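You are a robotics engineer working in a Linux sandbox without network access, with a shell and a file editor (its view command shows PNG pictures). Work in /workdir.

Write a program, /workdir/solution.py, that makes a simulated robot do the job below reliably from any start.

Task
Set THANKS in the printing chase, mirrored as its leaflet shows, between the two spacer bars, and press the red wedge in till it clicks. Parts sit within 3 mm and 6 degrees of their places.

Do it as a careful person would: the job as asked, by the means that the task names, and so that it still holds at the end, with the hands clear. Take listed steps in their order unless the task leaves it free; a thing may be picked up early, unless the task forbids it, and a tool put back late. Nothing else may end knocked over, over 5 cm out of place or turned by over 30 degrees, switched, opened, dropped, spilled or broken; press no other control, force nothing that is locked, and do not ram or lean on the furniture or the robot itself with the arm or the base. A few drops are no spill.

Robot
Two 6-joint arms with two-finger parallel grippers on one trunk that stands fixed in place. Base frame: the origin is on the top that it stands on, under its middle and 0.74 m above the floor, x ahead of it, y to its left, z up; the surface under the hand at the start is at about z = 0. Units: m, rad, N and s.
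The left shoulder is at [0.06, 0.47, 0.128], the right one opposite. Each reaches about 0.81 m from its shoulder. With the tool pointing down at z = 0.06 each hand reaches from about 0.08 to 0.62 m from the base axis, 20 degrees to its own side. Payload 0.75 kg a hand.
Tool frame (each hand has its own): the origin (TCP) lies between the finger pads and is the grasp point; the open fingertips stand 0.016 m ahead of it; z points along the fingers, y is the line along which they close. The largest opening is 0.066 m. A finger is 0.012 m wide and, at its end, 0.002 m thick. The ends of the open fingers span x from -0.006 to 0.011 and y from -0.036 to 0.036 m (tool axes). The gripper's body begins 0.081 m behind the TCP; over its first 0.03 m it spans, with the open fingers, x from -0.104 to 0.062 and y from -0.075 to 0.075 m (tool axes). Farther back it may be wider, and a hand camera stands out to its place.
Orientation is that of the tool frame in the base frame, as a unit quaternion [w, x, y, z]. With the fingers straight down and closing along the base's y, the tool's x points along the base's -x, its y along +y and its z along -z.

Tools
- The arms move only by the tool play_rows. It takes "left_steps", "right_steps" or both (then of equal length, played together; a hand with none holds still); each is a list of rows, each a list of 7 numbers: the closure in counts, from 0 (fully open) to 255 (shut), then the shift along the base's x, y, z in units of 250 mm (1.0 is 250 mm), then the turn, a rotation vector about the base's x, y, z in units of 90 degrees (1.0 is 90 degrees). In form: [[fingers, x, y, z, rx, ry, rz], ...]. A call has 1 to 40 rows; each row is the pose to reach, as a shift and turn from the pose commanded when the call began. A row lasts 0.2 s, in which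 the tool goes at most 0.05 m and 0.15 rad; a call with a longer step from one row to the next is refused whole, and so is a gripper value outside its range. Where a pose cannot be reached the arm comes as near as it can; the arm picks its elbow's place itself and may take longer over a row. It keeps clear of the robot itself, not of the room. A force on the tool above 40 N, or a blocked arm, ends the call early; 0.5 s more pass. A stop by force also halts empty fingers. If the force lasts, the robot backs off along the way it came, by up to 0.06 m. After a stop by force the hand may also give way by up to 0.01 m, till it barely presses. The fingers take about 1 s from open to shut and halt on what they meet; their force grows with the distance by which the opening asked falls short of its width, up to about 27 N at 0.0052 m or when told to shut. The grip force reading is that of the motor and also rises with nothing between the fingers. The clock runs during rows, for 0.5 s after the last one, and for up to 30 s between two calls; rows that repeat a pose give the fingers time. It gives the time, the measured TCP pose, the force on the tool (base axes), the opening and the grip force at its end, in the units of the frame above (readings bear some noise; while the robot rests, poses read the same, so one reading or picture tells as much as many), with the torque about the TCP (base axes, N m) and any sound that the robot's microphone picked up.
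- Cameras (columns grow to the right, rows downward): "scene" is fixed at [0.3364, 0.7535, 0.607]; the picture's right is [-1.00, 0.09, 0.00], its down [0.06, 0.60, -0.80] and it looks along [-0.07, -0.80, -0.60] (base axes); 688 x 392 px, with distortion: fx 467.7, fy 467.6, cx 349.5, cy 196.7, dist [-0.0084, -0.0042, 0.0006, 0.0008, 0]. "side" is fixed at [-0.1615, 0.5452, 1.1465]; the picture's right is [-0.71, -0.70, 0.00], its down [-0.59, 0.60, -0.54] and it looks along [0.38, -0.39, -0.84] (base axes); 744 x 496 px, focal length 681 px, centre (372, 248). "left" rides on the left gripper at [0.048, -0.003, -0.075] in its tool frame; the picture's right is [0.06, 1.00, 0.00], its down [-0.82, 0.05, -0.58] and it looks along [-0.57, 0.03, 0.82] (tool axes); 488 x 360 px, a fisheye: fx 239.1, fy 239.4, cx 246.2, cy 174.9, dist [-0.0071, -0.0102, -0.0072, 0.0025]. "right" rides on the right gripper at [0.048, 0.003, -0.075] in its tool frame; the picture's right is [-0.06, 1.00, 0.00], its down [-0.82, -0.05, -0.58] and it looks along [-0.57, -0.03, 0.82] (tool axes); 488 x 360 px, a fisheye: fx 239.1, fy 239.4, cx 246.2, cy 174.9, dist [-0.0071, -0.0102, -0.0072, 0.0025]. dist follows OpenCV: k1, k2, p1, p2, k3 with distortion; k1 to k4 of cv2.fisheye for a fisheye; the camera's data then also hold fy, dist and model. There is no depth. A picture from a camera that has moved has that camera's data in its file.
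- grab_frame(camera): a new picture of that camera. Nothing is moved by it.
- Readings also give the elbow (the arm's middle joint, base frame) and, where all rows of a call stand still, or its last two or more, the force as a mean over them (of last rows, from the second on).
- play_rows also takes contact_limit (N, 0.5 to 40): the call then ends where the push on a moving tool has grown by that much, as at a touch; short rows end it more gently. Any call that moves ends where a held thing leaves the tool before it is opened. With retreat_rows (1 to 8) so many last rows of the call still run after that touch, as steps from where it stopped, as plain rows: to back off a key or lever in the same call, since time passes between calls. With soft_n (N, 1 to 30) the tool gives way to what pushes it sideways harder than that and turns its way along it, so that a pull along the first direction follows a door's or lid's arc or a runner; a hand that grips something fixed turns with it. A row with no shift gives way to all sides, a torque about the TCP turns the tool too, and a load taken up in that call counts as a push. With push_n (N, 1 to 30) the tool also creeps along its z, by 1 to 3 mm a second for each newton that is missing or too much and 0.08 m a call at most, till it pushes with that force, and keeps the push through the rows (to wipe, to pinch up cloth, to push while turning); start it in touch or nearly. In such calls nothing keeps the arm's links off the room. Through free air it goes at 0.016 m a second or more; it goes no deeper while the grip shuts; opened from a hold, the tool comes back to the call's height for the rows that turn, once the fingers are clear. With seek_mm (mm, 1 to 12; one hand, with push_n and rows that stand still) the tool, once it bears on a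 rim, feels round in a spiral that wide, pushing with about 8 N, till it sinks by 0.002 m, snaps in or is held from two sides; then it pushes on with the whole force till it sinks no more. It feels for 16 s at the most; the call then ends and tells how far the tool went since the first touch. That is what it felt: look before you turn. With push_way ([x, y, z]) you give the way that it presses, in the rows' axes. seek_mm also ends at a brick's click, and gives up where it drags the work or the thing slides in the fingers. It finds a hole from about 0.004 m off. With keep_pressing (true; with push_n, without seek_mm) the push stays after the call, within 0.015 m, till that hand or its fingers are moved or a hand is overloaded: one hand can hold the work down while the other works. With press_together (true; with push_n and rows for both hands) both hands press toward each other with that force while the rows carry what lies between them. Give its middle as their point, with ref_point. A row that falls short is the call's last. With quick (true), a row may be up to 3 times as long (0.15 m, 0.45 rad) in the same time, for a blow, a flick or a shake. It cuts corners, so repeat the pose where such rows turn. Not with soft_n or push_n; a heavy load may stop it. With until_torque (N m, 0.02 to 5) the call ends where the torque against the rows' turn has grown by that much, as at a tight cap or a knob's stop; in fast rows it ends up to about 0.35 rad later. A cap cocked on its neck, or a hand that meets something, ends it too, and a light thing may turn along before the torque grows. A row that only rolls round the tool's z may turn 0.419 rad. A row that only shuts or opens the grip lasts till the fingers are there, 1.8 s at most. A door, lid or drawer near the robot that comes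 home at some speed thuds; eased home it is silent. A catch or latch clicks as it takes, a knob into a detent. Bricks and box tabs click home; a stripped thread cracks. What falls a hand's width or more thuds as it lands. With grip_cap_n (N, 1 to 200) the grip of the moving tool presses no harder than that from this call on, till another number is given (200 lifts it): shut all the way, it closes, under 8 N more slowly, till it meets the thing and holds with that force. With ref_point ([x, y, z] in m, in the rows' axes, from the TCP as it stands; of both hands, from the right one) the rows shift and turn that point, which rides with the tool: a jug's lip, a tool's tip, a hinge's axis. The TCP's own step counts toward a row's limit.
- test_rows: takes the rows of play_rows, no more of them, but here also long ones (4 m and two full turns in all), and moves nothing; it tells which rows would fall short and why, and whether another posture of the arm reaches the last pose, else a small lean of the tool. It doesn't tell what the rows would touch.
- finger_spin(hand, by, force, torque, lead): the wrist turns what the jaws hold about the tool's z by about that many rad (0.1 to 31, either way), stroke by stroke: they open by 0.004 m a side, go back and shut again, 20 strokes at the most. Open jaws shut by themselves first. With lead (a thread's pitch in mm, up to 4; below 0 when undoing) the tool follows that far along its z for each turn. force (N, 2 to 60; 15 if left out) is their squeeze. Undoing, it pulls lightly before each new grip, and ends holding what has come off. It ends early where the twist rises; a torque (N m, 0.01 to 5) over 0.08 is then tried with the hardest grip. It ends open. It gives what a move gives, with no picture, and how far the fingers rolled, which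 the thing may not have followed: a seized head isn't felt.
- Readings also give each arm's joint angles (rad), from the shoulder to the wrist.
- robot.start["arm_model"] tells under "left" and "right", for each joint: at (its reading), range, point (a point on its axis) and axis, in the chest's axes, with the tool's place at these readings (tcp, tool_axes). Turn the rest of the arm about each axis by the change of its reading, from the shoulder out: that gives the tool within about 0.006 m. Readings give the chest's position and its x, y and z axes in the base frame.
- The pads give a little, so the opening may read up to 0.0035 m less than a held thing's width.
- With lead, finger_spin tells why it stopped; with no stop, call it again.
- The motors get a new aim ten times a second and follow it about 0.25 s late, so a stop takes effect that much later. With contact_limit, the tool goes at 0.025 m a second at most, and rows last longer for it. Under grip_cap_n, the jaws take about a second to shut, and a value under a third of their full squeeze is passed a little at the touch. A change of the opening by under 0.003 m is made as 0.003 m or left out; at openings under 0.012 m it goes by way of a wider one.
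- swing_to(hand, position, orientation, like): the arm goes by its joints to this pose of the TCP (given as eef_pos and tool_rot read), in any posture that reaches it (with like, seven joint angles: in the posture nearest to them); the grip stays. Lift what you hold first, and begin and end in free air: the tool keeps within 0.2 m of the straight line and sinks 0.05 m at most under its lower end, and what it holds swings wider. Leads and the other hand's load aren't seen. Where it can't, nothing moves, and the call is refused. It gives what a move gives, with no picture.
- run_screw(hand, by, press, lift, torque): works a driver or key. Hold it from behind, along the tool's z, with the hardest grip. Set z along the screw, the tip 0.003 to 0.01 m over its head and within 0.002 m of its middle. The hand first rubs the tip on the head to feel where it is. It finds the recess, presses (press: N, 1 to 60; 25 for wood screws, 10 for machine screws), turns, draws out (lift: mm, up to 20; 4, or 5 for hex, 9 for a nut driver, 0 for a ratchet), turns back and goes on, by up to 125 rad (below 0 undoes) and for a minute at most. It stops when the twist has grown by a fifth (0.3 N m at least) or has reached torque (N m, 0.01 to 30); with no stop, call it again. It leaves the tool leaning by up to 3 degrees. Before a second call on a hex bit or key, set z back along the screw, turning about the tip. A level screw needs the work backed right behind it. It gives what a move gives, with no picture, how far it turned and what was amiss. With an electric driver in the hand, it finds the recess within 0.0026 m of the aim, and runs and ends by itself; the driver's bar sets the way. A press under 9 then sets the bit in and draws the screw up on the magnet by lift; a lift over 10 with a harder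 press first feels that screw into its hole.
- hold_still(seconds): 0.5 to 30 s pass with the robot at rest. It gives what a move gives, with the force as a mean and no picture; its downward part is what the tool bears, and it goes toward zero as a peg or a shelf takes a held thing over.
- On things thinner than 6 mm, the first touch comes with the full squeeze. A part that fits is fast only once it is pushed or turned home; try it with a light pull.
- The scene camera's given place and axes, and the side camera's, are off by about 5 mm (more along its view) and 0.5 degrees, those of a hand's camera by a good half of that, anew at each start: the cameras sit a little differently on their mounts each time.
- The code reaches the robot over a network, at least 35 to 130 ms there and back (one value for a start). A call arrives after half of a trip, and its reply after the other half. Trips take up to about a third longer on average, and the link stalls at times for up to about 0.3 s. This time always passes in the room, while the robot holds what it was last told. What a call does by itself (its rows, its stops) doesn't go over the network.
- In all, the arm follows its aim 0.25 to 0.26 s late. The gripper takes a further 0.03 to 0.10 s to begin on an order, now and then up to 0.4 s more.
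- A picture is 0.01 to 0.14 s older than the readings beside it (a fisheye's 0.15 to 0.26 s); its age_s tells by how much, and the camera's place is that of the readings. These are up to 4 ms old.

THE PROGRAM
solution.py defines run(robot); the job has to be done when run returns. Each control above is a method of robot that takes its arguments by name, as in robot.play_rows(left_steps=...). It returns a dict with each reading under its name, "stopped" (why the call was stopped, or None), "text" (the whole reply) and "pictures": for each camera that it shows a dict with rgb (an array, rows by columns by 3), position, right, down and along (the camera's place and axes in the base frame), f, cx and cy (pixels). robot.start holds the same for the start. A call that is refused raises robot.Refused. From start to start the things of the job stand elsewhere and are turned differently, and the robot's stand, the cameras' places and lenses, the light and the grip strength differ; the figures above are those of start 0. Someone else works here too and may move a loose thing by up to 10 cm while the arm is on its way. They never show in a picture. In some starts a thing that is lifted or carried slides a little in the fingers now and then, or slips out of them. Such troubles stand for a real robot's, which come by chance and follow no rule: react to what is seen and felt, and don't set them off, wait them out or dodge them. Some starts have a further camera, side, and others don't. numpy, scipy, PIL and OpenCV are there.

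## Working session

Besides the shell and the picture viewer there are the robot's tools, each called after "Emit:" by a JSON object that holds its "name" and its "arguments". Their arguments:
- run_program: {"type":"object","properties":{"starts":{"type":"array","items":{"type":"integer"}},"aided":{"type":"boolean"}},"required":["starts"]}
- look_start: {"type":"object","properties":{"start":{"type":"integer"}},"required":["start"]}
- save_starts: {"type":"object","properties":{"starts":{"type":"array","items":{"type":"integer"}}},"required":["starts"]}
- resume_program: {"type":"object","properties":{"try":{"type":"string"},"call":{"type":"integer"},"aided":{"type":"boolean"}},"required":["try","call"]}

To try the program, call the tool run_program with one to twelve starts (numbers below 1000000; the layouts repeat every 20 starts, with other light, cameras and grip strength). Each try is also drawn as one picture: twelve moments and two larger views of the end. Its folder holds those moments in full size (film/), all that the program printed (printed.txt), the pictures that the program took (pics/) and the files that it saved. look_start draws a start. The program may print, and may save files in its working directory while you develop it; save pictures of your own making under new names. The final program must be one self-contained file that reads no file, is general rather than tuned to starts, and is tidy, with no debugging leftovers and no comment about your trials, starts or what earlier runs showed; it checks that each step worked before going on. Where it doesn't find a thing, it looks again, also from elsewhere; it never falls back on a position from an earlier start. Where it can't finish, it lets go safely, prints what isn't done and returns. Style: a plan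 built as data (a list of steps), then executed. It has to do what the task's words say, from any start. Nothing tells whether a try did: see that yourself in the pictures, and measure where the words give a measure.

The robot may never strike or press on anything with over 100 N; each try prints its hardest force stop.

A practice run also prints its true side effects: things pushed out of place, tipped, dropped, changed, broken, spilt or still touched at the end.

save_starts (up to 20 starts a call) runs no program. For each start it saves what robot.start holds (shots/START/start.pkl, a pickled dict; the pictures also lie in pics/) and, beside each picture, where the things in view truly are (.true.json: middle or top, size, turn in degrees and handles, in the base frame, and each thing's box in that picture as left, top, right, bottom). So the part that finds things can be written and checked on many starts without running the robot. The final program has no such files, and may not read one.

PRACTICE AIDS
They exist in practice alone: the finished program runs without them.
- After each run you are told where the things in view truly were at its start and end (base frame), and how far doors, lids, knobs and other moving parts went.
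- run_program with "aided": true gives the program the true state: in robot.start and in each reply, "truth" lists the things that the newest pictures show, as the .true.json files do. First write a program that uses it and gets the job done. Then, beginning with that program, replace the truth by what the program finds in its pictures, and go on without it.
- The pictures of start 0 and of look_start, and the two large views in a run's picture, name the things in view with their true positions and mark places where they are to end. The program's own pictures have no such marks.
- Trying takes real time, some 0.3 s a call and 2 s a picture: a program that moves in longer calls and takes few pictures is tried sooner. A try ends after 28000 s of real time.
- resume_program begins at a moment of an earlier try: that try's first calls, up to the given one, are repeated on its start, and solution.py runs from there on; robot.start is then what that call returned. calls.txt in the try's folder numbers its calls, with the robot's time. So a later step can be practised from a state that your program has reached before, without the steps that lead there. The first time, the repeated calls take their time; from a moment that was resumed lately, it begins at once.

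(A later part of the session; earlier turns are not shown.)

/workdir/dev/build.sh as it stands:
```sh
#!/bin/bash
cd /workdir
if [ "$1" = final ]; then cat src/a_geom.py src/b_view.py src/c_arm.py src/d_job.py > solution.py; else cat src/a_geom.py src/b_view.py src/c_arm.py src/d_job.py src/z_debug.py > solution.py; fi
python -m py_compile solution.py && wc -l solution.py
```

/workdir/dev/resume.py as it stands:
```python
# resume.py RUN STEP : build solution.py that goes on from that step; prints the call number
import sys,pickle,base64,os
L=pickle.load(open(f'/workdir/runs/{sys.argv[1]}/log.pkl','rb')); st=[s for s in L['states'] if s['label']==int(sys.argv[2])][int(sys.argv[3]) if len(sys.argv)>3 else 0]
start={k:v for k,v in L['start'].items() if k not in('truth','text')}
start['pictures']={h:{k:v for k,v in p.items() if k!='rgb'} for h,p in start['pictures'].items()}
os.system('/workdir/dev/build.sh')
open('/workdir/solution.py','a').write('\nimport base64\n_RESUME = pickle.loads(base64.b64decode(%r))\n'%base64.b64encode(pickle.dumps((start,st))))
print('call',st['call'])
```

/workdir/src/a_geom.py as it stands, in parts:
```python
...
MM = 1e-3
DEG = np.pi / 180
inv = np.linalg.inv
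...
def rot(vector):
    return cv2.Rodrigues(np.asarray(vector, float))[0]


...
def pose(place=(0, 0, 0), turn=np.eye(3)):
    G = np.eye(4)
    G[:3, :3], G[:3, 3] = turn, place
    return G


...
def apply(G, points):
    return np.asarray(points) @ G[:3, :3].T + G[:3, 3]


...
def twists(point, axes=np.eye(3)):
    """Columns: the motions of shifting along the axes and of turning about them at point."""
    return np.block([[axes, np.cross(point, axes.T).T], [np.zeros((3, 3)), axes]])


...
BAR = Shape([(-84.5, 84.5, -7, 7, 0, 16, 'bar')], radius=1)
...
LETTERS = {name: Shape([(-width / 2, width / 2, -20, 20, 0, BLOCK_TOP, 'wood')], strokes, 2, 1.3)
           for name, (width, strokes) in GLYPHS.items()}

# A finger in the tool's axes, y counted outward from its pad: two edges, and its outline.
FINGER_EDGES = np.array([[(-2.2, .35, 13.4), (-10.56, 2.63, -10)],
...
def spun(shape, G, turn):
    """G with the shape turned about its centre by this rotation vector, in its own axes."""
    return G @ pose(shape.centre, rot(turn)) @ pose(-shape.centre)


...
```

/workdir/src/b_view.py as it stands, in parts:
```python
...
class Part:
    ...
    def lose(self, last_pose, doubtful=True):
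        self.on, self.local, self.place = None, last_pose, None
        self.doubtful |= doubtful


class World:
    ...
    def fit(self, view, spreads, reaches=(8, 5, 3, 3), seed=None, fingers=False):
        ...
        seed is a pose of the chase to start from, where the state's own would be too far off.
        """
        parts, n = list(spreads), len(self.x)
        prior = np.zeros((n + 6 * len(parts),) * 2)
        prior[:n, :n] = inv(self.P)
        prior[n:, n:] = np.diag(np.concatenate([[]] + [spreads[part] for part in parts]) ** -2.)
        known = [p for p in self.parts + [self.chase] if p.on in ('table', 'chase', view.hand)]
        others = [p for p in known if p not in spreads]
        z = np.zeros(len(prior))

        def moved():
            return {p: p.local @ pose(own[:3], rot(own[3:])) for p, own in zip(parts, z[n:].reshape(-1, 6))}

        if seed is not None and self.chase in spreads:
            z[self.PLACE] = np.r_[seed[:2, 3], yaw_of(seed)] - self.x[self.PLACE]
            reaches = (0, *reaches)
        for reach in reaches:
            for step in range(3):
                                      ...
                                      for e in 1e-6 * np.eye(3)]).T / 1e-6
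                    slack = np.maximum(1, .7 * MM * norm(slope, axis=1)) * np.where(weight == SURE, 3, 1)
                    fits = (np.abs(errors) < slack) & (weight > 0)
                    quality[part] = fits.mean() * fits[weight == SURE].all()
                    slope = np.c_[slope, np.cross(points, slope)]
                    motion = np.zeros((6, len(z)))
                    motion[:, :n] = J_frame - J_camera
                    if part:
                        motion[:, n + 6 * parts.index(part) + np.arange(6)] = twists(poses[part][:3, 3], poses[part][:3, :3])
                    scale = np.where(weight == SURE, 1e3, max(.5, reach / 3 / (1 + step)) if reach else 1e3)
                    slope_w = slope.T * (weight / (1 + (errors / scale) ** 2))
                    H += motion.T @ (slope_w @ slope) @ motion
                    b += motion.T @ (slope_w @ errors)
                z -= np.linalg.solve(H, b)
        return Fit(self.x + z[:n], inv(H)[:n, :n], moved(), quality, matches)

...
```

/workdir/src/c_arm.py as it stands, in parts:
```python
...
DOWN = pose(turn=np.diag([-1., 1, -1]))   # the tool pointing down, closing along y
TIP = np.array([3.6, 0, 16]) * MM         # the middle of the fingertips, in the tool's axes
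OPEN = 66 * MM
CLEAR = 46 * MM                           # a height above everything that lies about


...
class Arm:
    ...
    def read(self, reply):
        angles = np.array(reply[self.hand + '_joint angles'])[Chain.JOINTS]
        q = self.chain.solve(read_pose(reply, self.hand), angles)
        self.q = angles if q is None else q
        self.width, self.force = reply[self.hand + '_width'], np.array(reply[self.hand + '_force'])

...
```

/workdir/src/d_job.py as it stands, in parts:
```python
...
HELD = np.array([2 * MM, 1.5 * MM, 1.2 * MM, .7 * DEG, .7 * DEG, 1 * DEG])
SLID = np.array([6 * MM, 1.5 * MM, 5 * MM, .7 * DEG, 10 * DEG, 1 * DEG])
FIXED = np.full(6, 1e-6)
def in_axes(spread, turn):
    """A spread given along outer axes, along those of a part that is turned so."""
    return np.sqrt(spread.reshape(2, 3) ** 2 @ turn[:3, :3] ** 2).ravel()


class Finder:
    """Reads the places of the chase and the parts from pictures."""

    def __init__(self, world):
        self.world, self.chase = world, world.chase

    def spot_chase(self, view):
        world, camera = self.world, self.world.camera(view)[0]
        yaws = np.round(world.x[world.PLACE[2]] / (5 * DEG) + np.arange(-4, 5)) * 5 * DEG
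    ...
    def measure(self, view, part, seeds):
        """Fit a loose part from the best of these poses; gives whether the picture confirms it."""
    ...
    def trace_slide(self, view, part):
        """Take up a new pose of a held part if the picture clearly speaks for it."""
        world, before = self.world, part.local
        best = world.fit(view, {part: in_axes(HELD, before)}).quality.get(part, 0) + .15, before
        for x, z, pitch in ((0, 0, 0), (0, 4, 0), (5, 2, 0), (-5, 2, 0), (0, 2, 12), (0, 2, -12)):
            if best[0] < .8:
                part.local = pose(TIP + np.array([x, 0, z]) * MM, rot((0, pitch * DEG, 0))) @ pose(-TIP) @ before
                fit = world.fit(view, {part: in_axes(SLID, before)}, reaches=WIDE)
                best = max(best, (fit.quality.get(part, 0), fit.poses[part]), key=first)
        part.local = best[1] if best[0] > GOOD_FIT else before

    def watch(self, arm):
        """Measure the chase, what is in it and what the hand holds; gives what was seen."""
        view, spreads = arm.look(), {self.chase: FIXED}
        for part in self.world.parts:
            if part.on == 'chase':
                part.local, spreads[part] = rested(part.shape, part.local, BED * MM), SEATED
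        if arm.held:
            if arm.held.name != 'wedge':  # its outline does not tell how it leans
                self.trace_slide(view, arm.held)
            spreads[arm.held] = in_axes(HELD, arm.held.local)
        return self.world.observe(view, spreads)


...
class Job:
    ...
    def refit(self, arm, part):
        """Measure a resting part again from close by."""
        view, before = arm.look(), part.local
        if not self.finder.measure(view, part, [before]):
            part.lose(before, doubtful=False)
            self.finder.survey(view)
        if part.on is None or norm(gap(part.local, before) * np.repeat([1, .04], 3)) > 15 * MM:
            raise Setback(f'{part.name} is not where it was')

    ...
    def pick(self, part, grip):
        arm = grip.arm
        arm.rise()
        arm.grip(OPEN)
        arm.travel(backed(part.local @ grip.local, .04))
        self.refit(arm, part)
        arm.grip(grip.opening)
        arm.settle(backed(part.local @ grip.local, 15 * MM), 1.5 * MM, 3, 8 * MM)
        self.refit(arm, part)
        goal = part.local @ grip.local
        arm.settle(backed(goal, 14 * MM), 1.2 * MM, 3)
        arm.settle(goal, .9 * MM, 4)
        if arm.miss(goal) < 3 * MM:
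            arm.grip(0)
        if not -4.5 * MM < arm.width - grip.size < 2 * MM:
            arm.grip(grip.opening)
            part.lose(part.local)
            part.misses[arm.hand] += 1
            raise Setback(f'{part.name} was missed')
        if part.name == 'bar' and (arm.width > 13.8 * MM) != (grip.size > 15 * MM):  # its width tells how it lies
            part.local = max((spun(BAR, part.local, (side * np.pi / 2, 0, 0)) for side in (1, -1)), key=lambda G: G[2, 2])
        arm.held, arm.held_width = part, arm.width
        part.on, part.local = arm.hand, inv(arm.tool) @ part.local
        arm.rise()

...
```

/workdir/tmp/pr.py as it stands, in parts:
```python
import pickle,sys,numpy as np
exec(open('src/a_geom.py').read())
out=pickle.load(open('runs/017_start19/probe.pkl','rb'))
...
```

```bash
        return [(p.shape, self.where(p)) for p in self.parts + [self.chase]
                if p.on in ('table', 'chase') and p is not without]

    def floor_under(self, G):
        over_bed = (np.abs(apply(inv(self.where(self.chase)), G[:3, 3])[:2]) < CHASE.high[:2]).all()
        return BED * MM if over_bed else FLOOR

    def camera(self, view, x=None):''')])
sub('/workdir/src/z_debug.py',[
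("PLAN[:] = [(_stepper(k, s[0]), *s[1:]) for k, s in enumerate(PLAN)]",
"""for _name in ('calibrate', 'look_over', 'set_part', 'inspect', 'lock'): setattr(Job, _name, _stepper(getattr(Job, _name)))
PLAN[:] = [s._replace(action=getattr(Job, s.action.__name__)) for s in PLAN]; _FULL = list(PLAN)"""),
("""def _stepper(k, f):
    def g(job, *a):
        _save(job, k); _p('>> step', k, f.__name__, a[:1], 'call', _S['n']); return f(job, *a)
""","""def _stepper(f):
    def g(job, *a):
        ks = [k for k, s in enumerate(_FULL) if s.action.__name__ == f.__name__ and tuple(s.arguments) == a]
        if ks:
            k = ks[-1] if job.locked() else ks[0]; _save(job, k); _p('>> step', k, _FULL[k].title, 'call', _S['n'])
        return f(job, *a)
"""),
("    del PLAN[:st['label']]","    del PLAN[:st['label']]\n    for p in w.parts:\n        if p.on == 'chase' and not p.place: p.place = min((s.arguments[1] for s in _FULL if s.action.__name__ == 'set_part' and s.arguments[0] == p.name), key=lambda pl: abs(pl[0] * MM - p.local[0, 3]))"),
("(p.shape.low + p.shape.high + [0, 0, .002 * (p.name in LETTERS)]) / 2","p.shape.centre + [0, 0, .001 * (p.name in LETTERS)]"),
("release=lambda","inspect=lambda s, *a: [p.name for p in a[0]] if a else '', release=lambda"),
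("held_width=a.held_width,","held_width=a.held_width, clicked=a.clicked,"),
])
EOF
dev/build.sh; cat > dev/off.py <<'EOF'
import sys,pickle,time
exec(''.join(open('/workdir/src/%s.py'%n).read() for n in ('a_geom','b_view','c_arm','d_job')))
np.set_printoptions(precision=3,suppress=True,linewidth=170)
def fmt(G): return '(%.1f %.1f %.1f y%.1f t%.1f)' % (*G[:3, 3] * 1e3, yaw_of(G) / DEG, np.arccos(np.clip(G[2, 2],-1,1)) / DEG)
def drawfit(W,view,f,sc=2):
    im=cv2.resize(view.image[:,:,::-1].clip(0,255).astype(np.uint8),None,fx=sc,fy=sc,interpolation=cv2.INTER_CUBIC); C=W.camera(view,f.x)[0]
    for p,(loc,found,n,w) in f.matches.items():
        G=W.frame(p.on,view.q,f.x)[0]@f.poses[p] if p else W.frame(view.hand,view.q,f.x)[0]
        uv=view.project(C,apply(G,loc)); r=((uv-found)*n).sum(1)
        for u,rr,ww in zip(uv,r,w): cv2.circle(im,tuple(np.round((u+.5)*sc-.5).astype(int).tolist()),1,(0,255,0) if abs(rr)<1 and ww>0 else (0,0,255),-1)
    return im
def mont(ims,n=2,name='/workdir/tmp/a.png'):
    ims=list(ims)
    while len(ims)%n: ims.append(ims[0]*0)
    cv2.imwrite(name,np.vstack([np.hstack(ims[i:i+n]) for i in range(0,len(ims),n)]))
EOF
cat > dev/e11.py <<'EOF'
exec(open('/workdir/dev/refit.py').read().split("if __name__")[0])
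for run in sys.argv[1:]:
    L,W=load(run); print(run)
    for i,v in enumerate(L['views']):
        if 'fits' not in v: continue
        f0=v['fits'][0]; view,sp=restore(W,v,f0); bars=[p for p in sp if p.name=='bar' and p.on!='chase']
        if not bars: continue
        f=W.fit(view,sp,**f0['k']); out=[]
        for p in bars:
            if p not in f.quality: continue
            G=W.frame(p.on,view.q,f.x)[0]@f.poses[p]; c=apply(G,BAR.centre)
            ts=[t for t in v['truth'] if 'bar' in t['name']]; t=min(ts,key=lambda t:norm(t['centre']-c))
            ch=[t for t in v['truth'] if 'chase' in t['name']]; off=np.r_[np.array(ch[0]['centre'][:2])-f.x[48:50],0] if ch else 0
            out.append('%s q%.2f e%d d%s t%.1f/%d'%(p.on[0],f.quality[p],(f.matches[p][3]==SURE).sum(),np.round((t['centre']-c-off)@G[:3,:3]*1e3).astype(int),np.arccos(G[2,2])/DEG,t['tilt']))
        print(' ',i,' | '.join(out),end=';')
    print()
EOF
python dev/e11.py 019_start1 019_start6 019_start7 019_start5 019_start9
```

```text
1499 solution.py
019_start1
  16 t q1.00 e2 d[-2  1  0] t0.1/0 | t q0.89 e2 d[-2  0  0] t0.1/0;  17 t q1.00 e1 d[-4 -3  2] t0.1/0;  18 t q0.97 e1 d[-6  0  2] t0.1/0;  19 t q1.00 e1 d[-2 -1  0] t0.3/0;  20 r q0.92 e2 d[0 1 1] t0.4/0;  21 r q0.99 e2 d[0 1 1] t1.0/1;  22 r q0.99 e2 d[0 1 1] t0.3/1;  51 t q1.00 e2 d[-3  0  0] t0.1/0;  60 t q1.00 e2 d[-1  0  0] t0.3/0;  61 t q1.00 e2 d[-1  0  0] t0.3/0;  62 r q0.80 e2 d[1 1 1] t2.8/5;  63 r q0.00 e2 d[ 1  1 -1] t5.3/8;  64 r q0.80 e2 d[ 1  1 -1] t4.1/6;  65 r q0.00 e2 d[0 1 0] t4.9/7;  66 r q0.00 e2 d[ 0  1 -2] t6.3/10;  67 r q0.00 e2 d[ 0  1 -2] t5.5/9;  68 r q0.00 e2 d[ 0  1 -1] t5.4/8;  69 r q0.00 e2 d[-1  1 -2] t6.1/10;  70 r q0.99 e2 d[ 2  2 -1] t1.0/2;  71 t q1.00 e2 d[0 0 1] t0.2/0;  72 t q1.00 e2 d[0 1 0] t0.2/0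;  73 l q0.92 e2 d[-1  0  0] t0.7/0;  74 l q0.95 e2 d[0 0 0] t0.1/1;  75 l q1.00 e2 d[0 1 0] t1.6/1;
019_start6
  16 t q0.97 e2 d[ 0  1 -1] t0.1/0 | t q0.93 e2 d[-6 -2  9] t0.1/0;  17 t q0.84 e1 d[-1  0  1] t0.1/0 | t q0.94 e1 d[-2 -1  1] t0.1/0;  18 t q1.00 e2 d[0 1 0] t0.2/0;  19 t q1.00 e2 d[0 1 1] t0.2/0;  20 r q0.98 e2 d[1 1 0] t0.6/0;  21 r q0.99 e2 d[1 1 1] t0.2/1;  22 r q1.00 e2 d[1 1 2] t1.9/1;  63 t q0.97 e2 d[1 1 0] t0.0/0;  64 t q0.80 e1 d[-1  0  2] t0.1/0;  72 t q1.00 e1 d[-4  1  2] t0.1/0;  73 t q1.00 e1 d[-3  1  1] t0.1/0;  74 r q0.00 e1 d[-19   1   3] t3.2/1;  75 r q0.93 e1 d[-18   1   2] t3.2/0;  76 r q0.00 e1 d[-16   1   3] t4.2/3;
019_start7
  16 t q0.97 e2 d[-2  1 -1] t0.0/0 | t q0.67 e2 d[-6 -3  9] t0.2/0;  17 t q0.99 e1 d[-3  0  1] t0.1/0;  18 t q1.00 e1 d[-2 -1  1] t0.1/0;  19 t q1.00 e1 d[-3 -1  1] t0.1/0;  20 r q0.90 e1 d[-12   1   3] t2.0/0;  21 r q0.90 e1 d[-12   2   3] t1.7/1;  22 r q0.90 e1 d[-12   1   3] t2.3/2;  63 t q0.99 e2 d[-1  1  0] t0.1/0;  72 t q1.00 e2 d[1 0 0] t0.1/0;  73 t q1.00 e2 d[1 0 1] t0.1/0;  74 r q0.82 e2 d[0 1 0] t0.5/1;  75 r q1.00 e2 d[1 0 0] t0.4/1;  76 r q0.98 e2 d[1 1 1] t0.6/1;
019_start5
  16 t q1.00 e2 d[0 0 0] t0.0/0 | t q1.00 e2 d[0 0 0] t0.1/0;  17 t q0.77 e2 d[ 0 -1  0] t0.0/0 | t q0.99 e0 d[ 0 -2  2] t0.1/0;  18 t q1.00 e2 d[1 0 0] t0.2/0;  19 t q1.00 e2 d[1 0 0] t0.2/0;  20 t q1.00 e2 d[1 0 1] t0.2/0;  21 t q1.00 e2 d[1 0 1] t0.2/0;  22 r q0.98 e2 d[1 1 0] t1.9/4;  23 r q0.99 e2 d[1 1 1] t0.5/2;  24 r q0.97 e2 d[0 1 1] t0.7/1;  56 t q1.00 e2 d[ 0  0 -1] t0.1/90;  57 t q0.77 e0 d[-1  0 -2] t0.2/90;  68 t q0.55 e2 d[ 1  0 -2] t0.2/90;  69 t q0.51 e2 d[1 0 0] t0.3/90;  70 t q0.99 e2 d[ 0  0 -1] t0.1/90;  71 t q0.56 e2 d[1 1 0] t0.3/90;  72 t q0.62 e2 d[1 1 0] t0.3/90;  73 t q1.00 e2 d[1 0 0] t0.1/90;  74 t q0.53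 e2 d[2 1 0] t0.3/90;  75 t q0.54 e2 d[2 1 2] t0.4/90;  76 t q0.97 e2 d[0 0 1] t0.1/90;  77 t q0.53 e2 d[2 1 1] t0.3/90;  78 t q0.53 e2 d[2 1 2] t0.3/90;  79 t q0.96 e1 d[ 2  1 -2] t0.1/90;  80 t q0.54 e2 d[2 1 1] t0.3/90;  81 t q0.55 e2 d[2 1 2] t0.4/90;  82 t q0.96 e1 d[ 4  2 -4] t0.1/90;  83 t q0.53 e2 d[2 1 1] t0.3/90;  84 t q0.53 e2 d[3 1 3] t0.4/90;
019_start9
  16 t q1.00 e2 d[ 2  2 -2] t0.1/0 | t q0.00 e2 d[-5 -2 11] t0.2/0;  17 t q0.90 e2 d[2 1 1] t0.1/0;  18 t q1.00 e1 d[3 1 0] t0.2/0;  19 t q1.00 e2 d[3 1 1] t0.2/0;  20 r q1.00 e1 d[1 1 0] t0.7/0;  21 r q1.00 e1 d[1 1 0] t0.1/1;  22 r q1.00 e1 d[1 1 1] t1.0/1;  58 t q1.00 e2 d[ 2  1 -1] t0.0/0;  59 t q0.88 e2 d[3 0 2] t0.1/0;  72 t q1.00 e2 d[4 1 0] t0.2/0;  73 t q1.00 e2 d[4 1 0] t0.2/0;  74 r q0.84 e1 d[1 0 0] t2.4/4;  75 r q0.98 e1 d[0 1 0] t0.5/2;  76 r q1.00 e1 d[0 0 0] t1.7/1;  77 r q0.86 e1 d[1 0 0] t0.3/1;  78 r q1.00 e1 d[0 1 0] t0.4/1;  79 r q1.00 e1 d[0 1 0] t1.8/2;
```

```bash
cd /workdir; cat > dev/sub.py <<'EOF'
def sub(p, pairs):
    p='/workdir/src/'+p; s=open(p).read()
    for a,b in pairs:
        assert s.count(a)==1,(p,a,s.count(a))
        s=s.replace(a,b)
    open(p,'w').write(s)
EOF
python - <<'EOF'
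exec(open('/workdir/dev/sub.py').read())
sub('b_view.py',[
("""            return {p: p.local @ pose(own[:3], rot(own[3:])) for p, own in zip(parts, z[n:].reshape(-1, 6))}
""","""            return {p: p.local @ pose(pivots[p] + own[:3], rot(own[3:])) @ pose(-pivots[p])
                    for p, own in zip(parts, z[n:].reshape(-1, 6))}
"""),
("""        z = np.zeros(len(prior))
""","""        pivots = {p: apply(inv(p.local), PINCH) if p.on == view.hand else p.shape.centre for p in parts}
        z = np.zeros(len(prior))
"""),
("""                        motion[:, n + 6 * parts.index(part) + np.arange(6)] = twists(poses[part][:3, 3], poses[part][:3, :3])
""","""                        own = n + 6 * parts.index(part) + np.arange(6)
                        motion[:, own] = twists(apply(poses[part], pivots[part]), poses[part][:3, :3])
""")])
sub('a_geom.py',[("""# A finger in the tool's axes""","""TIP = np.array([3.6, 0, 16]) * MM      # the middle of the fingertips, in the tool's axes
PINCH = np.array([3.6, 0, 12.5]) * MM  # the middle of what they pinch

# A finger in the tool's axes""")])
sub('c_arm.py',[("""TIP = np.array([3.6, 0, 16]) * MM         # the middle of the fingertips, in the tool's axes
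""","")])
sub('d_job.py',[
("""SLID = np""","""HELD_BAR = np.array([1.5 * MM, 1.5 * MM, 1 * MM, .7 * DEG, 3 * DEG, 1 * DEG])
SLID = np"""),
("""            if arm.held.name != 'wedge':  # its outline does not tell how it leans
                self.trace_slide(view, arm.held)
            spreads[arm.held] = in_axes(HELD, arm.held.local)
""","""            if arm.held.name in LETTERS:
                self.trace_slide(view, arm.held)
            spreads[arm.held] = in_axes(HELD_BAR if arm.held.name == 'bar' else HELD, arm.held.local)
"""),
("pose(TIP + np.array([x, 0, z]) * MM, rot((0, pitch * DEG, 0))) @ pose(-TIP) @ before","pose(PINCH + np.array([x, 0, z]) * MM, rot((0, pitch * DEG, 0))) @ pose(-PINCH) @ before"),
("""        if not self.finder.measure(view, part, [before]):
            part.lose(before, doubtful=False)
""","""        if not self.finder.measure(view, part, [before, rolled(before)] if part.name == 'bar' else [before]):
            part.lose(before, doubtful=bool(part.misses))
            part.misses[arm.hand] += 1
"""),
("""            part.local = max((spun(BAR, part.local, (side * np.pi / 2, 0, 0)) for side in (1, -1)), key=lambda G: G[2, 2])
""","""            part.local = rolled(part.local)
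"""),
("""class Finder:""",'''def rolled(G):
    """The pose of a bar at G if it lay on its other face."""
    return max((spun(BAR, G, (side * np.pi / 2, 0, 0)) for side in (1, -1)), key=lambda G: G[2, 2])


class Finder:'''),
])
EOF
sed -i 's/^        f=W.fit(view,sp,\*\*f0\[.k.\]); out=\[\]/        bars=[p for p in bars if p.on!="table"]\n        if not bars: continue\n        sp[bars[0]]=HELD_BAR; f=W.fit(view,sp,**f0["k"]); out=[]/' dev/e11.py; python dev/e11.py 019_start1 019_start0 019_start2 019_start4 019_start5 019_start9 018_start8
```

```text
019_start1
  20 r q0.91 e2 d[0 1 1] t0.5/0;  21 r q0.99 e2 d[0 1 1] t1.2/1;  22 r q0.99 e2 d[0 1 1] t0.3/1;  62 r q0.84 e2 d[1 1 0] t3.9/5;  63 r q0.92 e2 d[1 1 0] t8.2/8;  64 r q0.83 e2 d[ 1  1 -1] t6.3/6;  65 r q0.94 e2 d[1 1 0] t7.6/7;  66 r q0.89 e2 d[1 1 0] t10.9/10;  67 r q0.91 e2 d[2 1 1] t10.4/9;  68 r q0.96 e2 d[1 1 0] t9.2/8;  69 r q0.91 e2 d[1 1 0] t10.5/10;  70 r q0.98 e2 d[ 2  2 -1] t1.0/2;  73 l q0.92 e2 d[-1  0  0] t0.7/0;  74 l q0.99 e2 d[0 0 0] t0.1/1;  75 l q1.00 e2 d[0 1 0] t2.0/1;
019_start0
  20 r q0.99 e1 d[1 0 0] t0.3/1;  21 r q0.99 e1 d[0 1 1] t0.6/2;  22 r q0.99 e1 d[0 1 2] t0.4/1;  64 r q0.89 e1 d[1 1 0] t0.3/1;  65 r q1.00 e1 d[1 1 0] t0.4/0;  66 r q1.00 e1 d[0 0 0] t0.7/1;
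019_start2
  20 r q0.99 e2 d[3 0 0] t0.3/1;  21 r q1.00 e2 d[0 1 1] t0.3/1;  22 r q0.99 e2 d[1 1 1] t0.6/1;  63 r q0.99 e2 d[1 1 0] t0.4/1;  64 r q0.99 e2 d[0 0 0] t0.4/1;  65 r q0.98 e2 d[ 2  0 -1] t0.5/1;
019_start4
  20 r q0.98 e2 d[2 0 0] t0.3/1;  21 r q0.98 e2 d[0 1 1] t0.3/1;  22 r q0.98 e2 d[1 1 1] t0.1/1;  66 r q0.82 e2 d[1 1 0] t0.2/1;  67 r q0.98 e2 d[1 1 0] t0.3/1;  68 r q0.98 e2 d[1 1 0] t0.7/1;
019_start5
  22 r q0.99 e2 d[ 1  1 -1] t2.5/4;  23 r q0.99 e2 d[1 1 1] t0.5/2;  24 r q0.97 e2 d[0 1 1] t0.7/1;
019_start9
  20 r q1.00 e1 d[1 1 0] t0.7/0;  21 r q1.00 e1 d[1 1 0] t0.1/1;  22 r q1.00 e1 d[1 1 1] t1.3/1;  74 r q0.83 e1 d[1 0 0] t3.1/4;  75 r q0.98 e1 d[0 1 0] t0.5/2;  76 r q1.00 e1 d[0 0 0] t1.9/1;  77 r q0.85 e1 d[1 0 0] t0.4/1;  78 r q1.00 e1 d[0 1 0] t0.4/1;  79 r q1.00 e1 d[0 1 0] t2.2/2;
018_start8
  20 r q0.98 e2 d[1 0 0] t0.3/1;  21 r q0.99 e2 d[1 1 1] t0.9/0;  22 r q0.99 e2 d[0 1 1] t0.3/1;  73 r q0.79 e2 d[ 0  1 -2] t0.7/0;  74 r q1.00 e2 d[1 0 0] t3.1/3;  75 r q1.00 e2 d[2 1 0] t2.7/2;
```

```bash
cd /workdir; python dev/resume.py 019_start5 11
```

```text
1511 solution.py
call 322
```

Emit:
{"name": "resume_program", "arguments": {"try": "019_start5", "call": 322, "aided": true}}

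```text
start 5: the program ran to its end; ended at 950 s after 243 calls; force stops 0; side effects: none; picture: runs/021_start5/film.png
truly, at the start (base frame, m): letter s block middle [0.326, 0.309, 0.016], turned -86.0 degrees; letter k block middle [0.255, 0.302, 0.016], turned -81.0 degrees; letter n block middle [0.403, 0.257, 0.016], turned -86.0 degrees; letter a block middle [0.396, 0.317, 0.016], turned -82.0 degrees; letter h block middle [0.333, 0.249, 0.016], turned -81.0 degrees; letter t block middle [0.209, 0.073, 0.012], turned 179.0 degrees; spacer bar middle [0.363, -0.19, 0.012], turned 2.0 degrees; spacer bar middle [0.365, -0.236, 0.012], turned 2.0 degrees; locking wedge middle [0.367, -0.284, 0.021], turned 2.0 degrees; printing chase middle [0.34, 0.01, 0.01], turned -90.0 degrees; spacer tray middle [0.365, -0.238, 0.006], turned -88.0 degrees; letter e block middle [0.262, 0.241, 0.016], turned -88.0 degrees; letter r block middle [0.339, 0.188, 0.016], turned -88.0 degrees; type tray middle [0.333, 0.249, 0.006], turned -84.0 degrees; type leaflet middle [0.605, -0.032, 0.133], turned -88.0 degrees; folded cream t-shirt middle [0.305, -0.455, 0.031], turned -89.0 degrees
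truly, at the end (base frame, m): letter s block middle [0.349, 0.084, 0.024], turned -90.0 degrees; letter k block middle [0.348, 0.056, 0.024], turned -90.0 degrees; letter n block middle [0.347, 0.025, 0.024], turned -90.0 degrees; letter a block middle [0.347, -0.004, 0.024], turned -90.0 degrees; letter h block middle [0.348, -0.034, 0.024], turned -90.0 degrees; letter t block middle [0.35, -0.062, 0.024], turned -90.0 degrees; spacer bar middle [0.189, 0.011, 0.013], turned 0.0 degrees; spacer bar middle [0.377, 0.011, 0.02], turned 90.0 degrees; locking wedge middle [0.367, -0.284, 0.021], turned 2.0 degrees; letter e block middle [0.262, 0.241, 0.016], turned -88.0 degrees; folded cream t-shirt middle [0.305, -0.455, 0.031], turned -89.0 degrees; folded cream t-shirt middle [0.315, -0.451, 0.01], turned -91.0 degrees; type tray middle [0.333, 0.249, 0.006], turned -84.0 degrees; spacer tray middle [0.365, -0.238, 0.006], turned -88.0 degrees; letter r block middle [0.339, 0.188, 0.016], turned -88.0 degrees; printing chase middle [0.34, 0.01, 0.01], turned -90.0 degrees
set the near bar: bar is not where it was
set the near bar: bar is not where it was
set the near bar: bar is not where it was
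set the near bar: bar is not where it was
set the near bar: bar is not where it was
set the near bar: bar is not where it was
set the near bar: bar is not where it was
set the near bar: bar is not where it was
Not done: set the near bar; check the loose forme; press the wedge in; check the locked forme
```

```bash
cd /workdir; grep -v " truth " runs/021_start5/dbg.txt | sed -E 's/ +/ /g' | cut -c1-170 | head -75
```

```text
>> step 11 set the near bar call 322
> locate bar
> locate bar
> pick ('bar', '(365.2 -190.9 4.8 y7.5 t0.2)', 'right', '(-32.4 0.0 25.5 y180.0 t0.0)', 0.026, 0.2)
 c324 still 0 {} w 65.8 (355.1 -57.0 65.6 y-89.9 t1.2) [ 0.7 1.3 -3. ]
 c325 mv r 12 (330.8 -124.2 70.8 y-131.2 t1.0) err [0.79 1.92 2.81] [ 0.15 -0.45 0.03] F [ 5.3 6.7 -1. ] w 65.8 
 c326 mv r 12 (333.9 -194.0 71.7 y-172.6 t0.4) err [0.82 1.27 1.43] [ 0.21 -0.13 -0.08] F [ 3.9 6. -0.9] w 65.8 
 c327 v0 bar 0.51/146 (364.1 -191.1 3.7 y7.6 t0.2)
 c327 v0 bar 1.00/148 (365.0 -198.6 10.3 y7.6 t90.0)
 c327 v0 bar 1.00/148 (364.9 -198.6 10.3 y7.6 t90.0)
!! SETBACK bar is not where it was
>> step 11 set the near bar call 327
> locate bar
> locate bar
> pick ('bar', '(364.9 -198.6 10.3 y7.6 t90.0)', 'right', '(-32.4 -16.5 8.0 y180.0 t90.0)', 0.028, 11.2)
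 c329 still 0 {} w 65.8 (333.7 -194.2 72.0 y-172.6 t0.4) [ 3.9 4.3 -0.7]
 c330 mv r 1 (332.6 -196.3 66.1 y-172.6 t0.3) err [ 1.11 -1.32 -0.52] [-0.34 0.08 -0.14] F [1.6 0.9 1.9] w 65.8 
 c331 v1 bar 1.00/148 (364.7 -198.4 9.3 y7.6 t88.2)
 c331 v1 bar 1.00/148 (364.7 -198.5 10.2 y7.6 t90.0)
 c331 v1 bar 0.80/146 (362.5 -192.6 10.7 y6.9 t9.7)
 c331 v1 bar 0.51/146 (363.5 -191.1 3.7 y7.6 t0.2)
 c331 v1 bar 1.00/148 (364.7 -198.5 10.1 y7.6 t90.0)
 c332 still 147 {} w 27.8 (332.4 -195.9 65.2 y-172.6 t0.3) [-0.2 0.2 2. ]
 c333 mv r 3 (332.0 -196.2 41.4 y-172.6 t0.2) err [ 0.58 -1.37 -0.1 ] [ 0.14 0.06 -0.02] F [1.5 0.5 3.6] w 27.8 
 c334 v2 bar 0.99/173 (365.0 -198.4 7.7 y7.7 t85.6)
 c334 v2 bar 1.00/148 (364.9 -198.6 10.0 y7.6 t90.0)
 c334 v2 bar 0.67/146 (363.3 -189.2 5.7 y7.6 t6.7)
 c334 v2 bar 0.66/146 (363.6 -190.9 4.7 y7.6 t0.3)
 c334 v2 bar 1.00/148 (365.0 -198.6 9.9 y7.6 t90.0)
 c335 mv r 1 (331.9 -195.6 40.6 y-172.7 t0.4) err [ 0.21 -0.6 0.45] [-0.19 -0.05 -0.28] F [ 5.6 4.3 -1.3] w 27.8 
 c336 mv r 3 (331.7 -195.1 25.7 y-172.8 t0.3) err [-0. -0.17 -0.46] [ 0.12 0.16 -0.06] F [ 0.7 -0.1 2.5] w 27.8 
 c337 still 255 {} w 14.9 (331.5 -195.0 25.2 y-172.9 t0.3) [ 0.7 -0.3 5.3]
 c338 mv r 6 (330.1 -196.7 66.1 y-173.1 t0.5) err [-1.39 -1.68 -2.78] [-0.38 -0.12 -0.27] F [ 0.3 -0.7 -4.9] w 14.9 HELD bar d [-3 1 1] tilt 90 est 90
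> set_down 
 !! c339 test_rows None {'right hand would fall short': "row 6, 7, 8, 9, 10, 11 (row 6: the arm would meet the robot's body; short by 0.017 m and 0.14 rad; no clear postu
 !! c340 test_rows None {'right hand would fall short': "row 6, 7, 8, 9, 10, 11 (row 6: the arm would meet the robot's body; short by 0.015 m and 0.122 rad; no clear post
 !! c341 test_rows None {'right hand would fall short': "row 6, 7, 8, 9, 10, 11 (row 6: the arm would meet the robot's body; short by 0.02 m and 0.14 rad; no clear postur
 !! c342 test_rows None {'right hand would fall short': "row 6, 7, 8, 9, 10, 11 (row 6: the arm would meet the robot's body; short by 0.023 m and 0.157 rad; no clear post
 !! c343 test_rows None {'right hand would fall short': "row 6, 7, 8, 9, 10, 11 (row 6: the arm would meet the robot's body; short by 0.03 m and 0.192 rad; no clear postu
 !! c344 test_rows None {'right hand would fall short': "row 6, 7, 8, 9, 10, 11 (row 6: the arm would meet the robot's body; short by 0.027 m and 0.192 rad; no clear post
 !! c345 test_rows None {'right hand would fall short': "row 6, 7, 8, 9, 10, 11 (row 6: the arm would meet the robot's body; short by 0.033 m and 0.209 rad; no clear post
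 !! c346 test_rows None {'right hand would fall short': "row 8, 9, 10, 11, 12, 13, 14 (row 8: the arm would meet the robot's body; short by 0.033 m and 0.576 rad; no clea
 !! c347 test_rows None {'right hand would fall short': "row 6, 7, 8, 9, 10, 11 (row 6: the arm would meet the robot's body; short by 0.024 m and 0.175 rad; no clear post
 !! c348 test_rows None {'right hand would fall short': "row 6, 7, 8, 9, 10, 11 (row 6: the arm would meet the robot's body; short by 0.037 m and 0.227 rad; no clear post
 !! c349 test_rows None {'right hand would fall short': "row 7, 8, 9, 10, 11, 12, 13 (row 7: the arm would meet the robot's body; short by 0.007 m and 0.122 rad; no clear
 !! c350 test_rows None {'right hand would fall short': "row 7, 8, 9, 10, 11, 12 (row 7: the arm would meet the robot's body; short by 0.043 m and 0.698 rad; no clear pos
 !! c351 test_rows None {'right hand would fall short': "row 6, 7, 8, 9, 10, 11 (row 6: the arm would meet the robot's body; short by 0.022 m and 0.175 rad; no clear post
 !! c352 test_rows None {'right hand would fall short': "row 6, 7, 8, 9, 10, 11 (row 6: the arm would meet the robot's body; short by 0.04 m and 0.227 rad; no clear postu
 !! c353 test_rows None {'right hand would fall short': "row 7, 8, 9, 10, 11, 12 (row 7: the arm would meet the robot's body; short by 0.037 m and 0.559 rad; no clear pos
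 !! c354 test_rows None {'right hand would fall short': "row 7, 8, 9, 10, 11, 12, 13, 14 (row 7: the arm would meet the robot's body; short by 0.01 m and 0.157 rad; no cl
 !! c355 test_rows None {'right hand would fall short': "row 7, 8, 9, 10, 11, 12, 13, 14 (row 7: the arm would meet the robot's body; short by 0.013 m and 0.209 rad; no c
 !! c356 test_rows None {'right hand would fall short': "row 6, 7, 8, 9, 10, 11, 12 (row 6: the arm would meet the robot's body; short by 0.011 m and 0.175 rad; no clear 
 !! c357 test_rows None {'right hand would fall short': "row 7, 8, 9, 10, 11, 12, 13 (row 7: the arm would meet the robot's body; short by 0.021 m and 0.367 rad; no clear
 !! c358 test_rows None {'right hand would fall short': "row 7, 8, 9, 10, 11, 12 (row 7: the arm would meet the robot's body; short by 0.051 m and 0.733 rad; no clear pos
 !! c359 test_rows None {'right hand would fall short': "row 7, 8, 9, 10, 11, 12, 13 (row 7: the arm would meet the robot's body; short by 0.024 m and 0.454 rad; no clear
 !! c360 test_rows None {'right hand would fall short': "row 7, 8, 9, 10, 11, 12, 13 (row 7: the arm would meet the robot's body; short by 0.039 m and 0.524 rad; no clear
 !! c361 test_rows None {'right hand would fall short': "row 6, 7, 8, 9, 10, 11 (row 6: the arm would meet the robot's body; short by 0.013 m and 0.122 rad; no clear post
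 !! c362 test_rows None {'right hand would fall short': "row 6, 7, 8, 9, 10, 11 (row 6: the arm would meet the robot's body; short by 0.026 m and 0.157 rad; no clear post
 !! c363 test_rows None {'right hand would fall short': "row 7, 8, 9, 10, 11, 12, 13 (row 7: the arm would meet the robot's body; short by 0.014 m and 0.279 rad; no clear
 !! c364 test_rows None {'right hand would fall short': "row 7, 8, 9, 10, 11, 12, 13 (row 7: the arm would meet the robot's body; short by 0.03 m and 0.436 rad; no clear 
 c366 mv r 25 (278.2 -113.3 130.7 y101.2 t32.8) err [1.79 0.69 1.85] [-0.14 -0.55 0.06] F [ 4.7 4.6 -2.2] w 14.8 HELD bar d [-2 -2 0] tilt 88 est 93
 c367 mv r 14 (248.8 -69.8 96.4 y41.1 t46.7) err [ 0.01 0.12 -1.46] [ 0.13 -0.1 -0.14] F [0.9 0.6 1.1] w 14.8 HELD bar d [-2 -2 -1] tilt 57 est 123
 c368 mv r 13 (221.6 -31.5 67.3 y-0.4 t47.8) err [-1.08 -0.19 -1.33] [-0.18 0.58 -0.42] F [-1.5 -3.1 2.7] w 14.8 HELD bar d [-3 -2 0] tilt 42 est 138
 c369 v3 chase 0.84/122 [343.33 9.6 0.17] | bar 0.99/128 (-32.4 -8.3 16.1 y179.8 t89.9) =(-153.3 -23.6 62.0 y179.6 t42.5)
 c370 mv r 7 (222.6 -30.4 23.0 y0.2 t47.9) err [-0.06 0.84 0.79] [-0.06 -0.21 0.17] F [0.6 0.7 2.5] w 14.8 HELD bar d [-2 -1 2] tilt 42 est 138
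> release (-153.3 -22.2 18.3 y-179.6 t42.2)
 c371 still 167 {} w 22.8 (221.9 -31.1 22.0 y0.7 t47.7) [-1.5 -1.3 1.5]
 c372 mv r 4 (222.1 -44.9 23.5 y0.9 t47.9) err [0.1 0.97 1.54] [0.22 0.01 0.14] F [ 2.6 5.9 -3.4] w 22.8 
 c373 mv r 4 (222.4 -62.4 42.6 y1.1 t48.1) err [0.19 1.05 2.3 ] [ 0.16 -0.54 0.24] F [ 2.8 5.7 -4.5] w 22.8 
 c374 mv r 3 (220.7 -63.8 58.7 y1.4 t48.1) err [-1.71 -1.44 -1.92] [0.02 0.13 0.28] F [ 0. 0.7 -4.3] w 22.8 
 c375 still 0 {} w 66.0 (221.3 -63.8 60.0 y1.3 t47.9) [ 0.1 0.8 -5.6]
> locate bar
 c376 mv r 19 (220.4 -54.7 74.2 y66.8 t48.3) err [-0.63 -0.29 -2.3 ] [-0.66 0.69 -0.3 ] F [-5.3 -4.7 0.4] w 66.0 
 c377 mv r 19 (223.0 -46.6 93.1 y156.1 t39.1) err [ 2.29 -1.49 0.1 ] [-0.21 0.46 -0.09] F [-3.9 -5.6 1.3] w 66.0 
 c378 mv r 17 (222.5 -36.3 110.5 y-144.2 t21.3) err [1.03 0.21 0.95] [-0.55 0.2 0.08] F [-3.9 -6.6 0. ] w 66.0 
```

View /workdir/runs/021_start5/film.png

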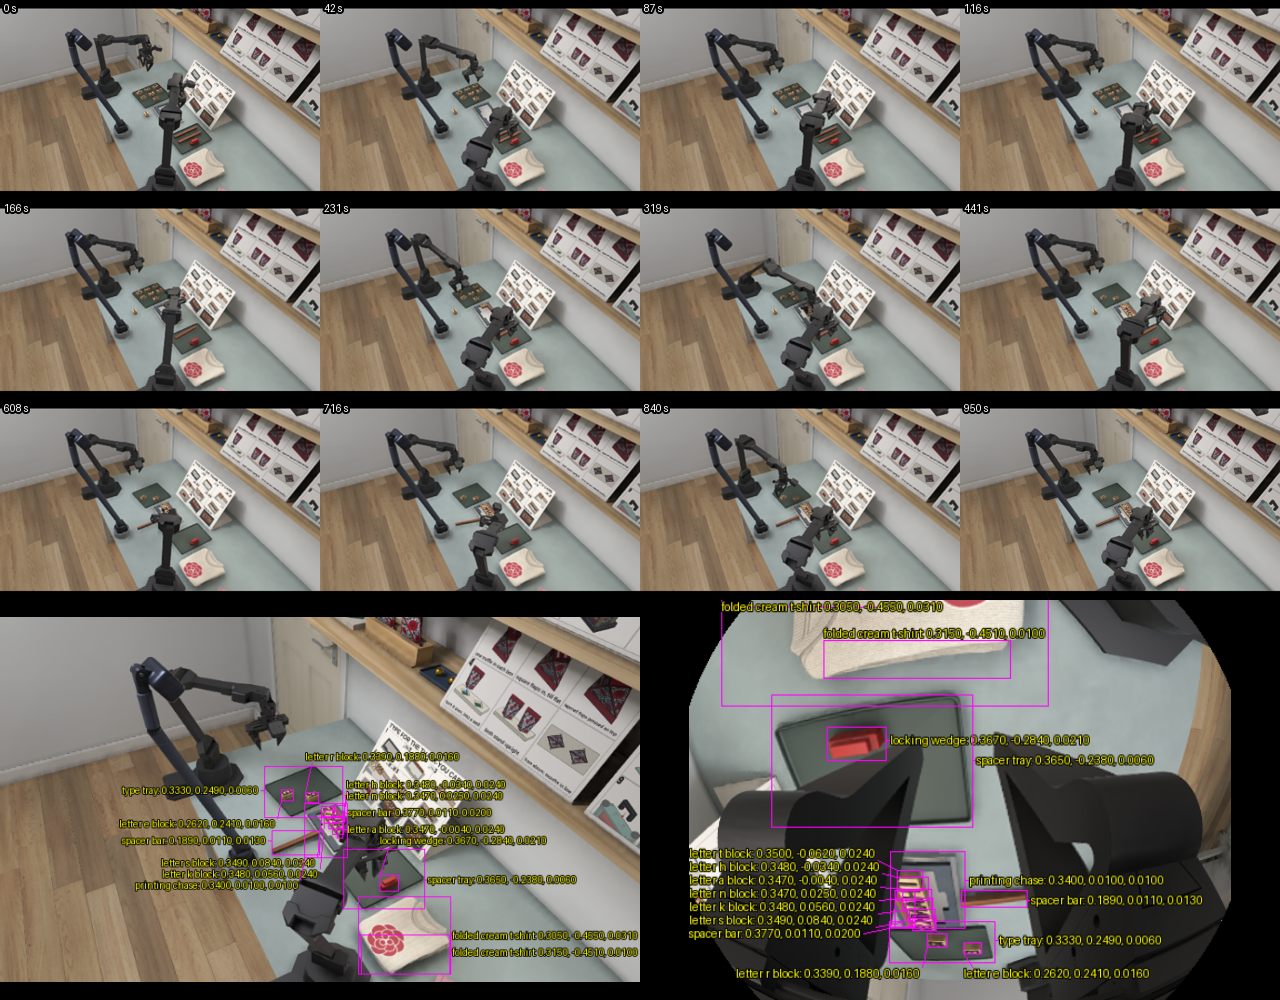

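```bash
cd /workdir; ls; wc -l src/*.py; cat dev/build.sh; ls runs | tail -8
```

```text
__pycache__
dev
pics
runs
shots
solution.py
src
src_v1
src_v2
start0
tmp
  275 src/a_geom.py
  391 src/b_view.py
  196 src/c_arm.py
  540 src/d_job.py
  109 src/z_debug.py
 1511 total
#!/bin/bash
cd /workdir
if [ "$1" = final ]; then cat src/a_geom.py src/b_view.py src/c_arm.py src/d_job.py > solution.py; else cat src/a_geom.py src/b_view.py src/c_arm.py src/d_job.py src/z_debug.py > solution.py; fi
python -m py_compile solution.py && wc -l solution.py
019_start2
019_start4
019_start5
019_start6
019_start7
019_start9
020_start2
021_start5
```

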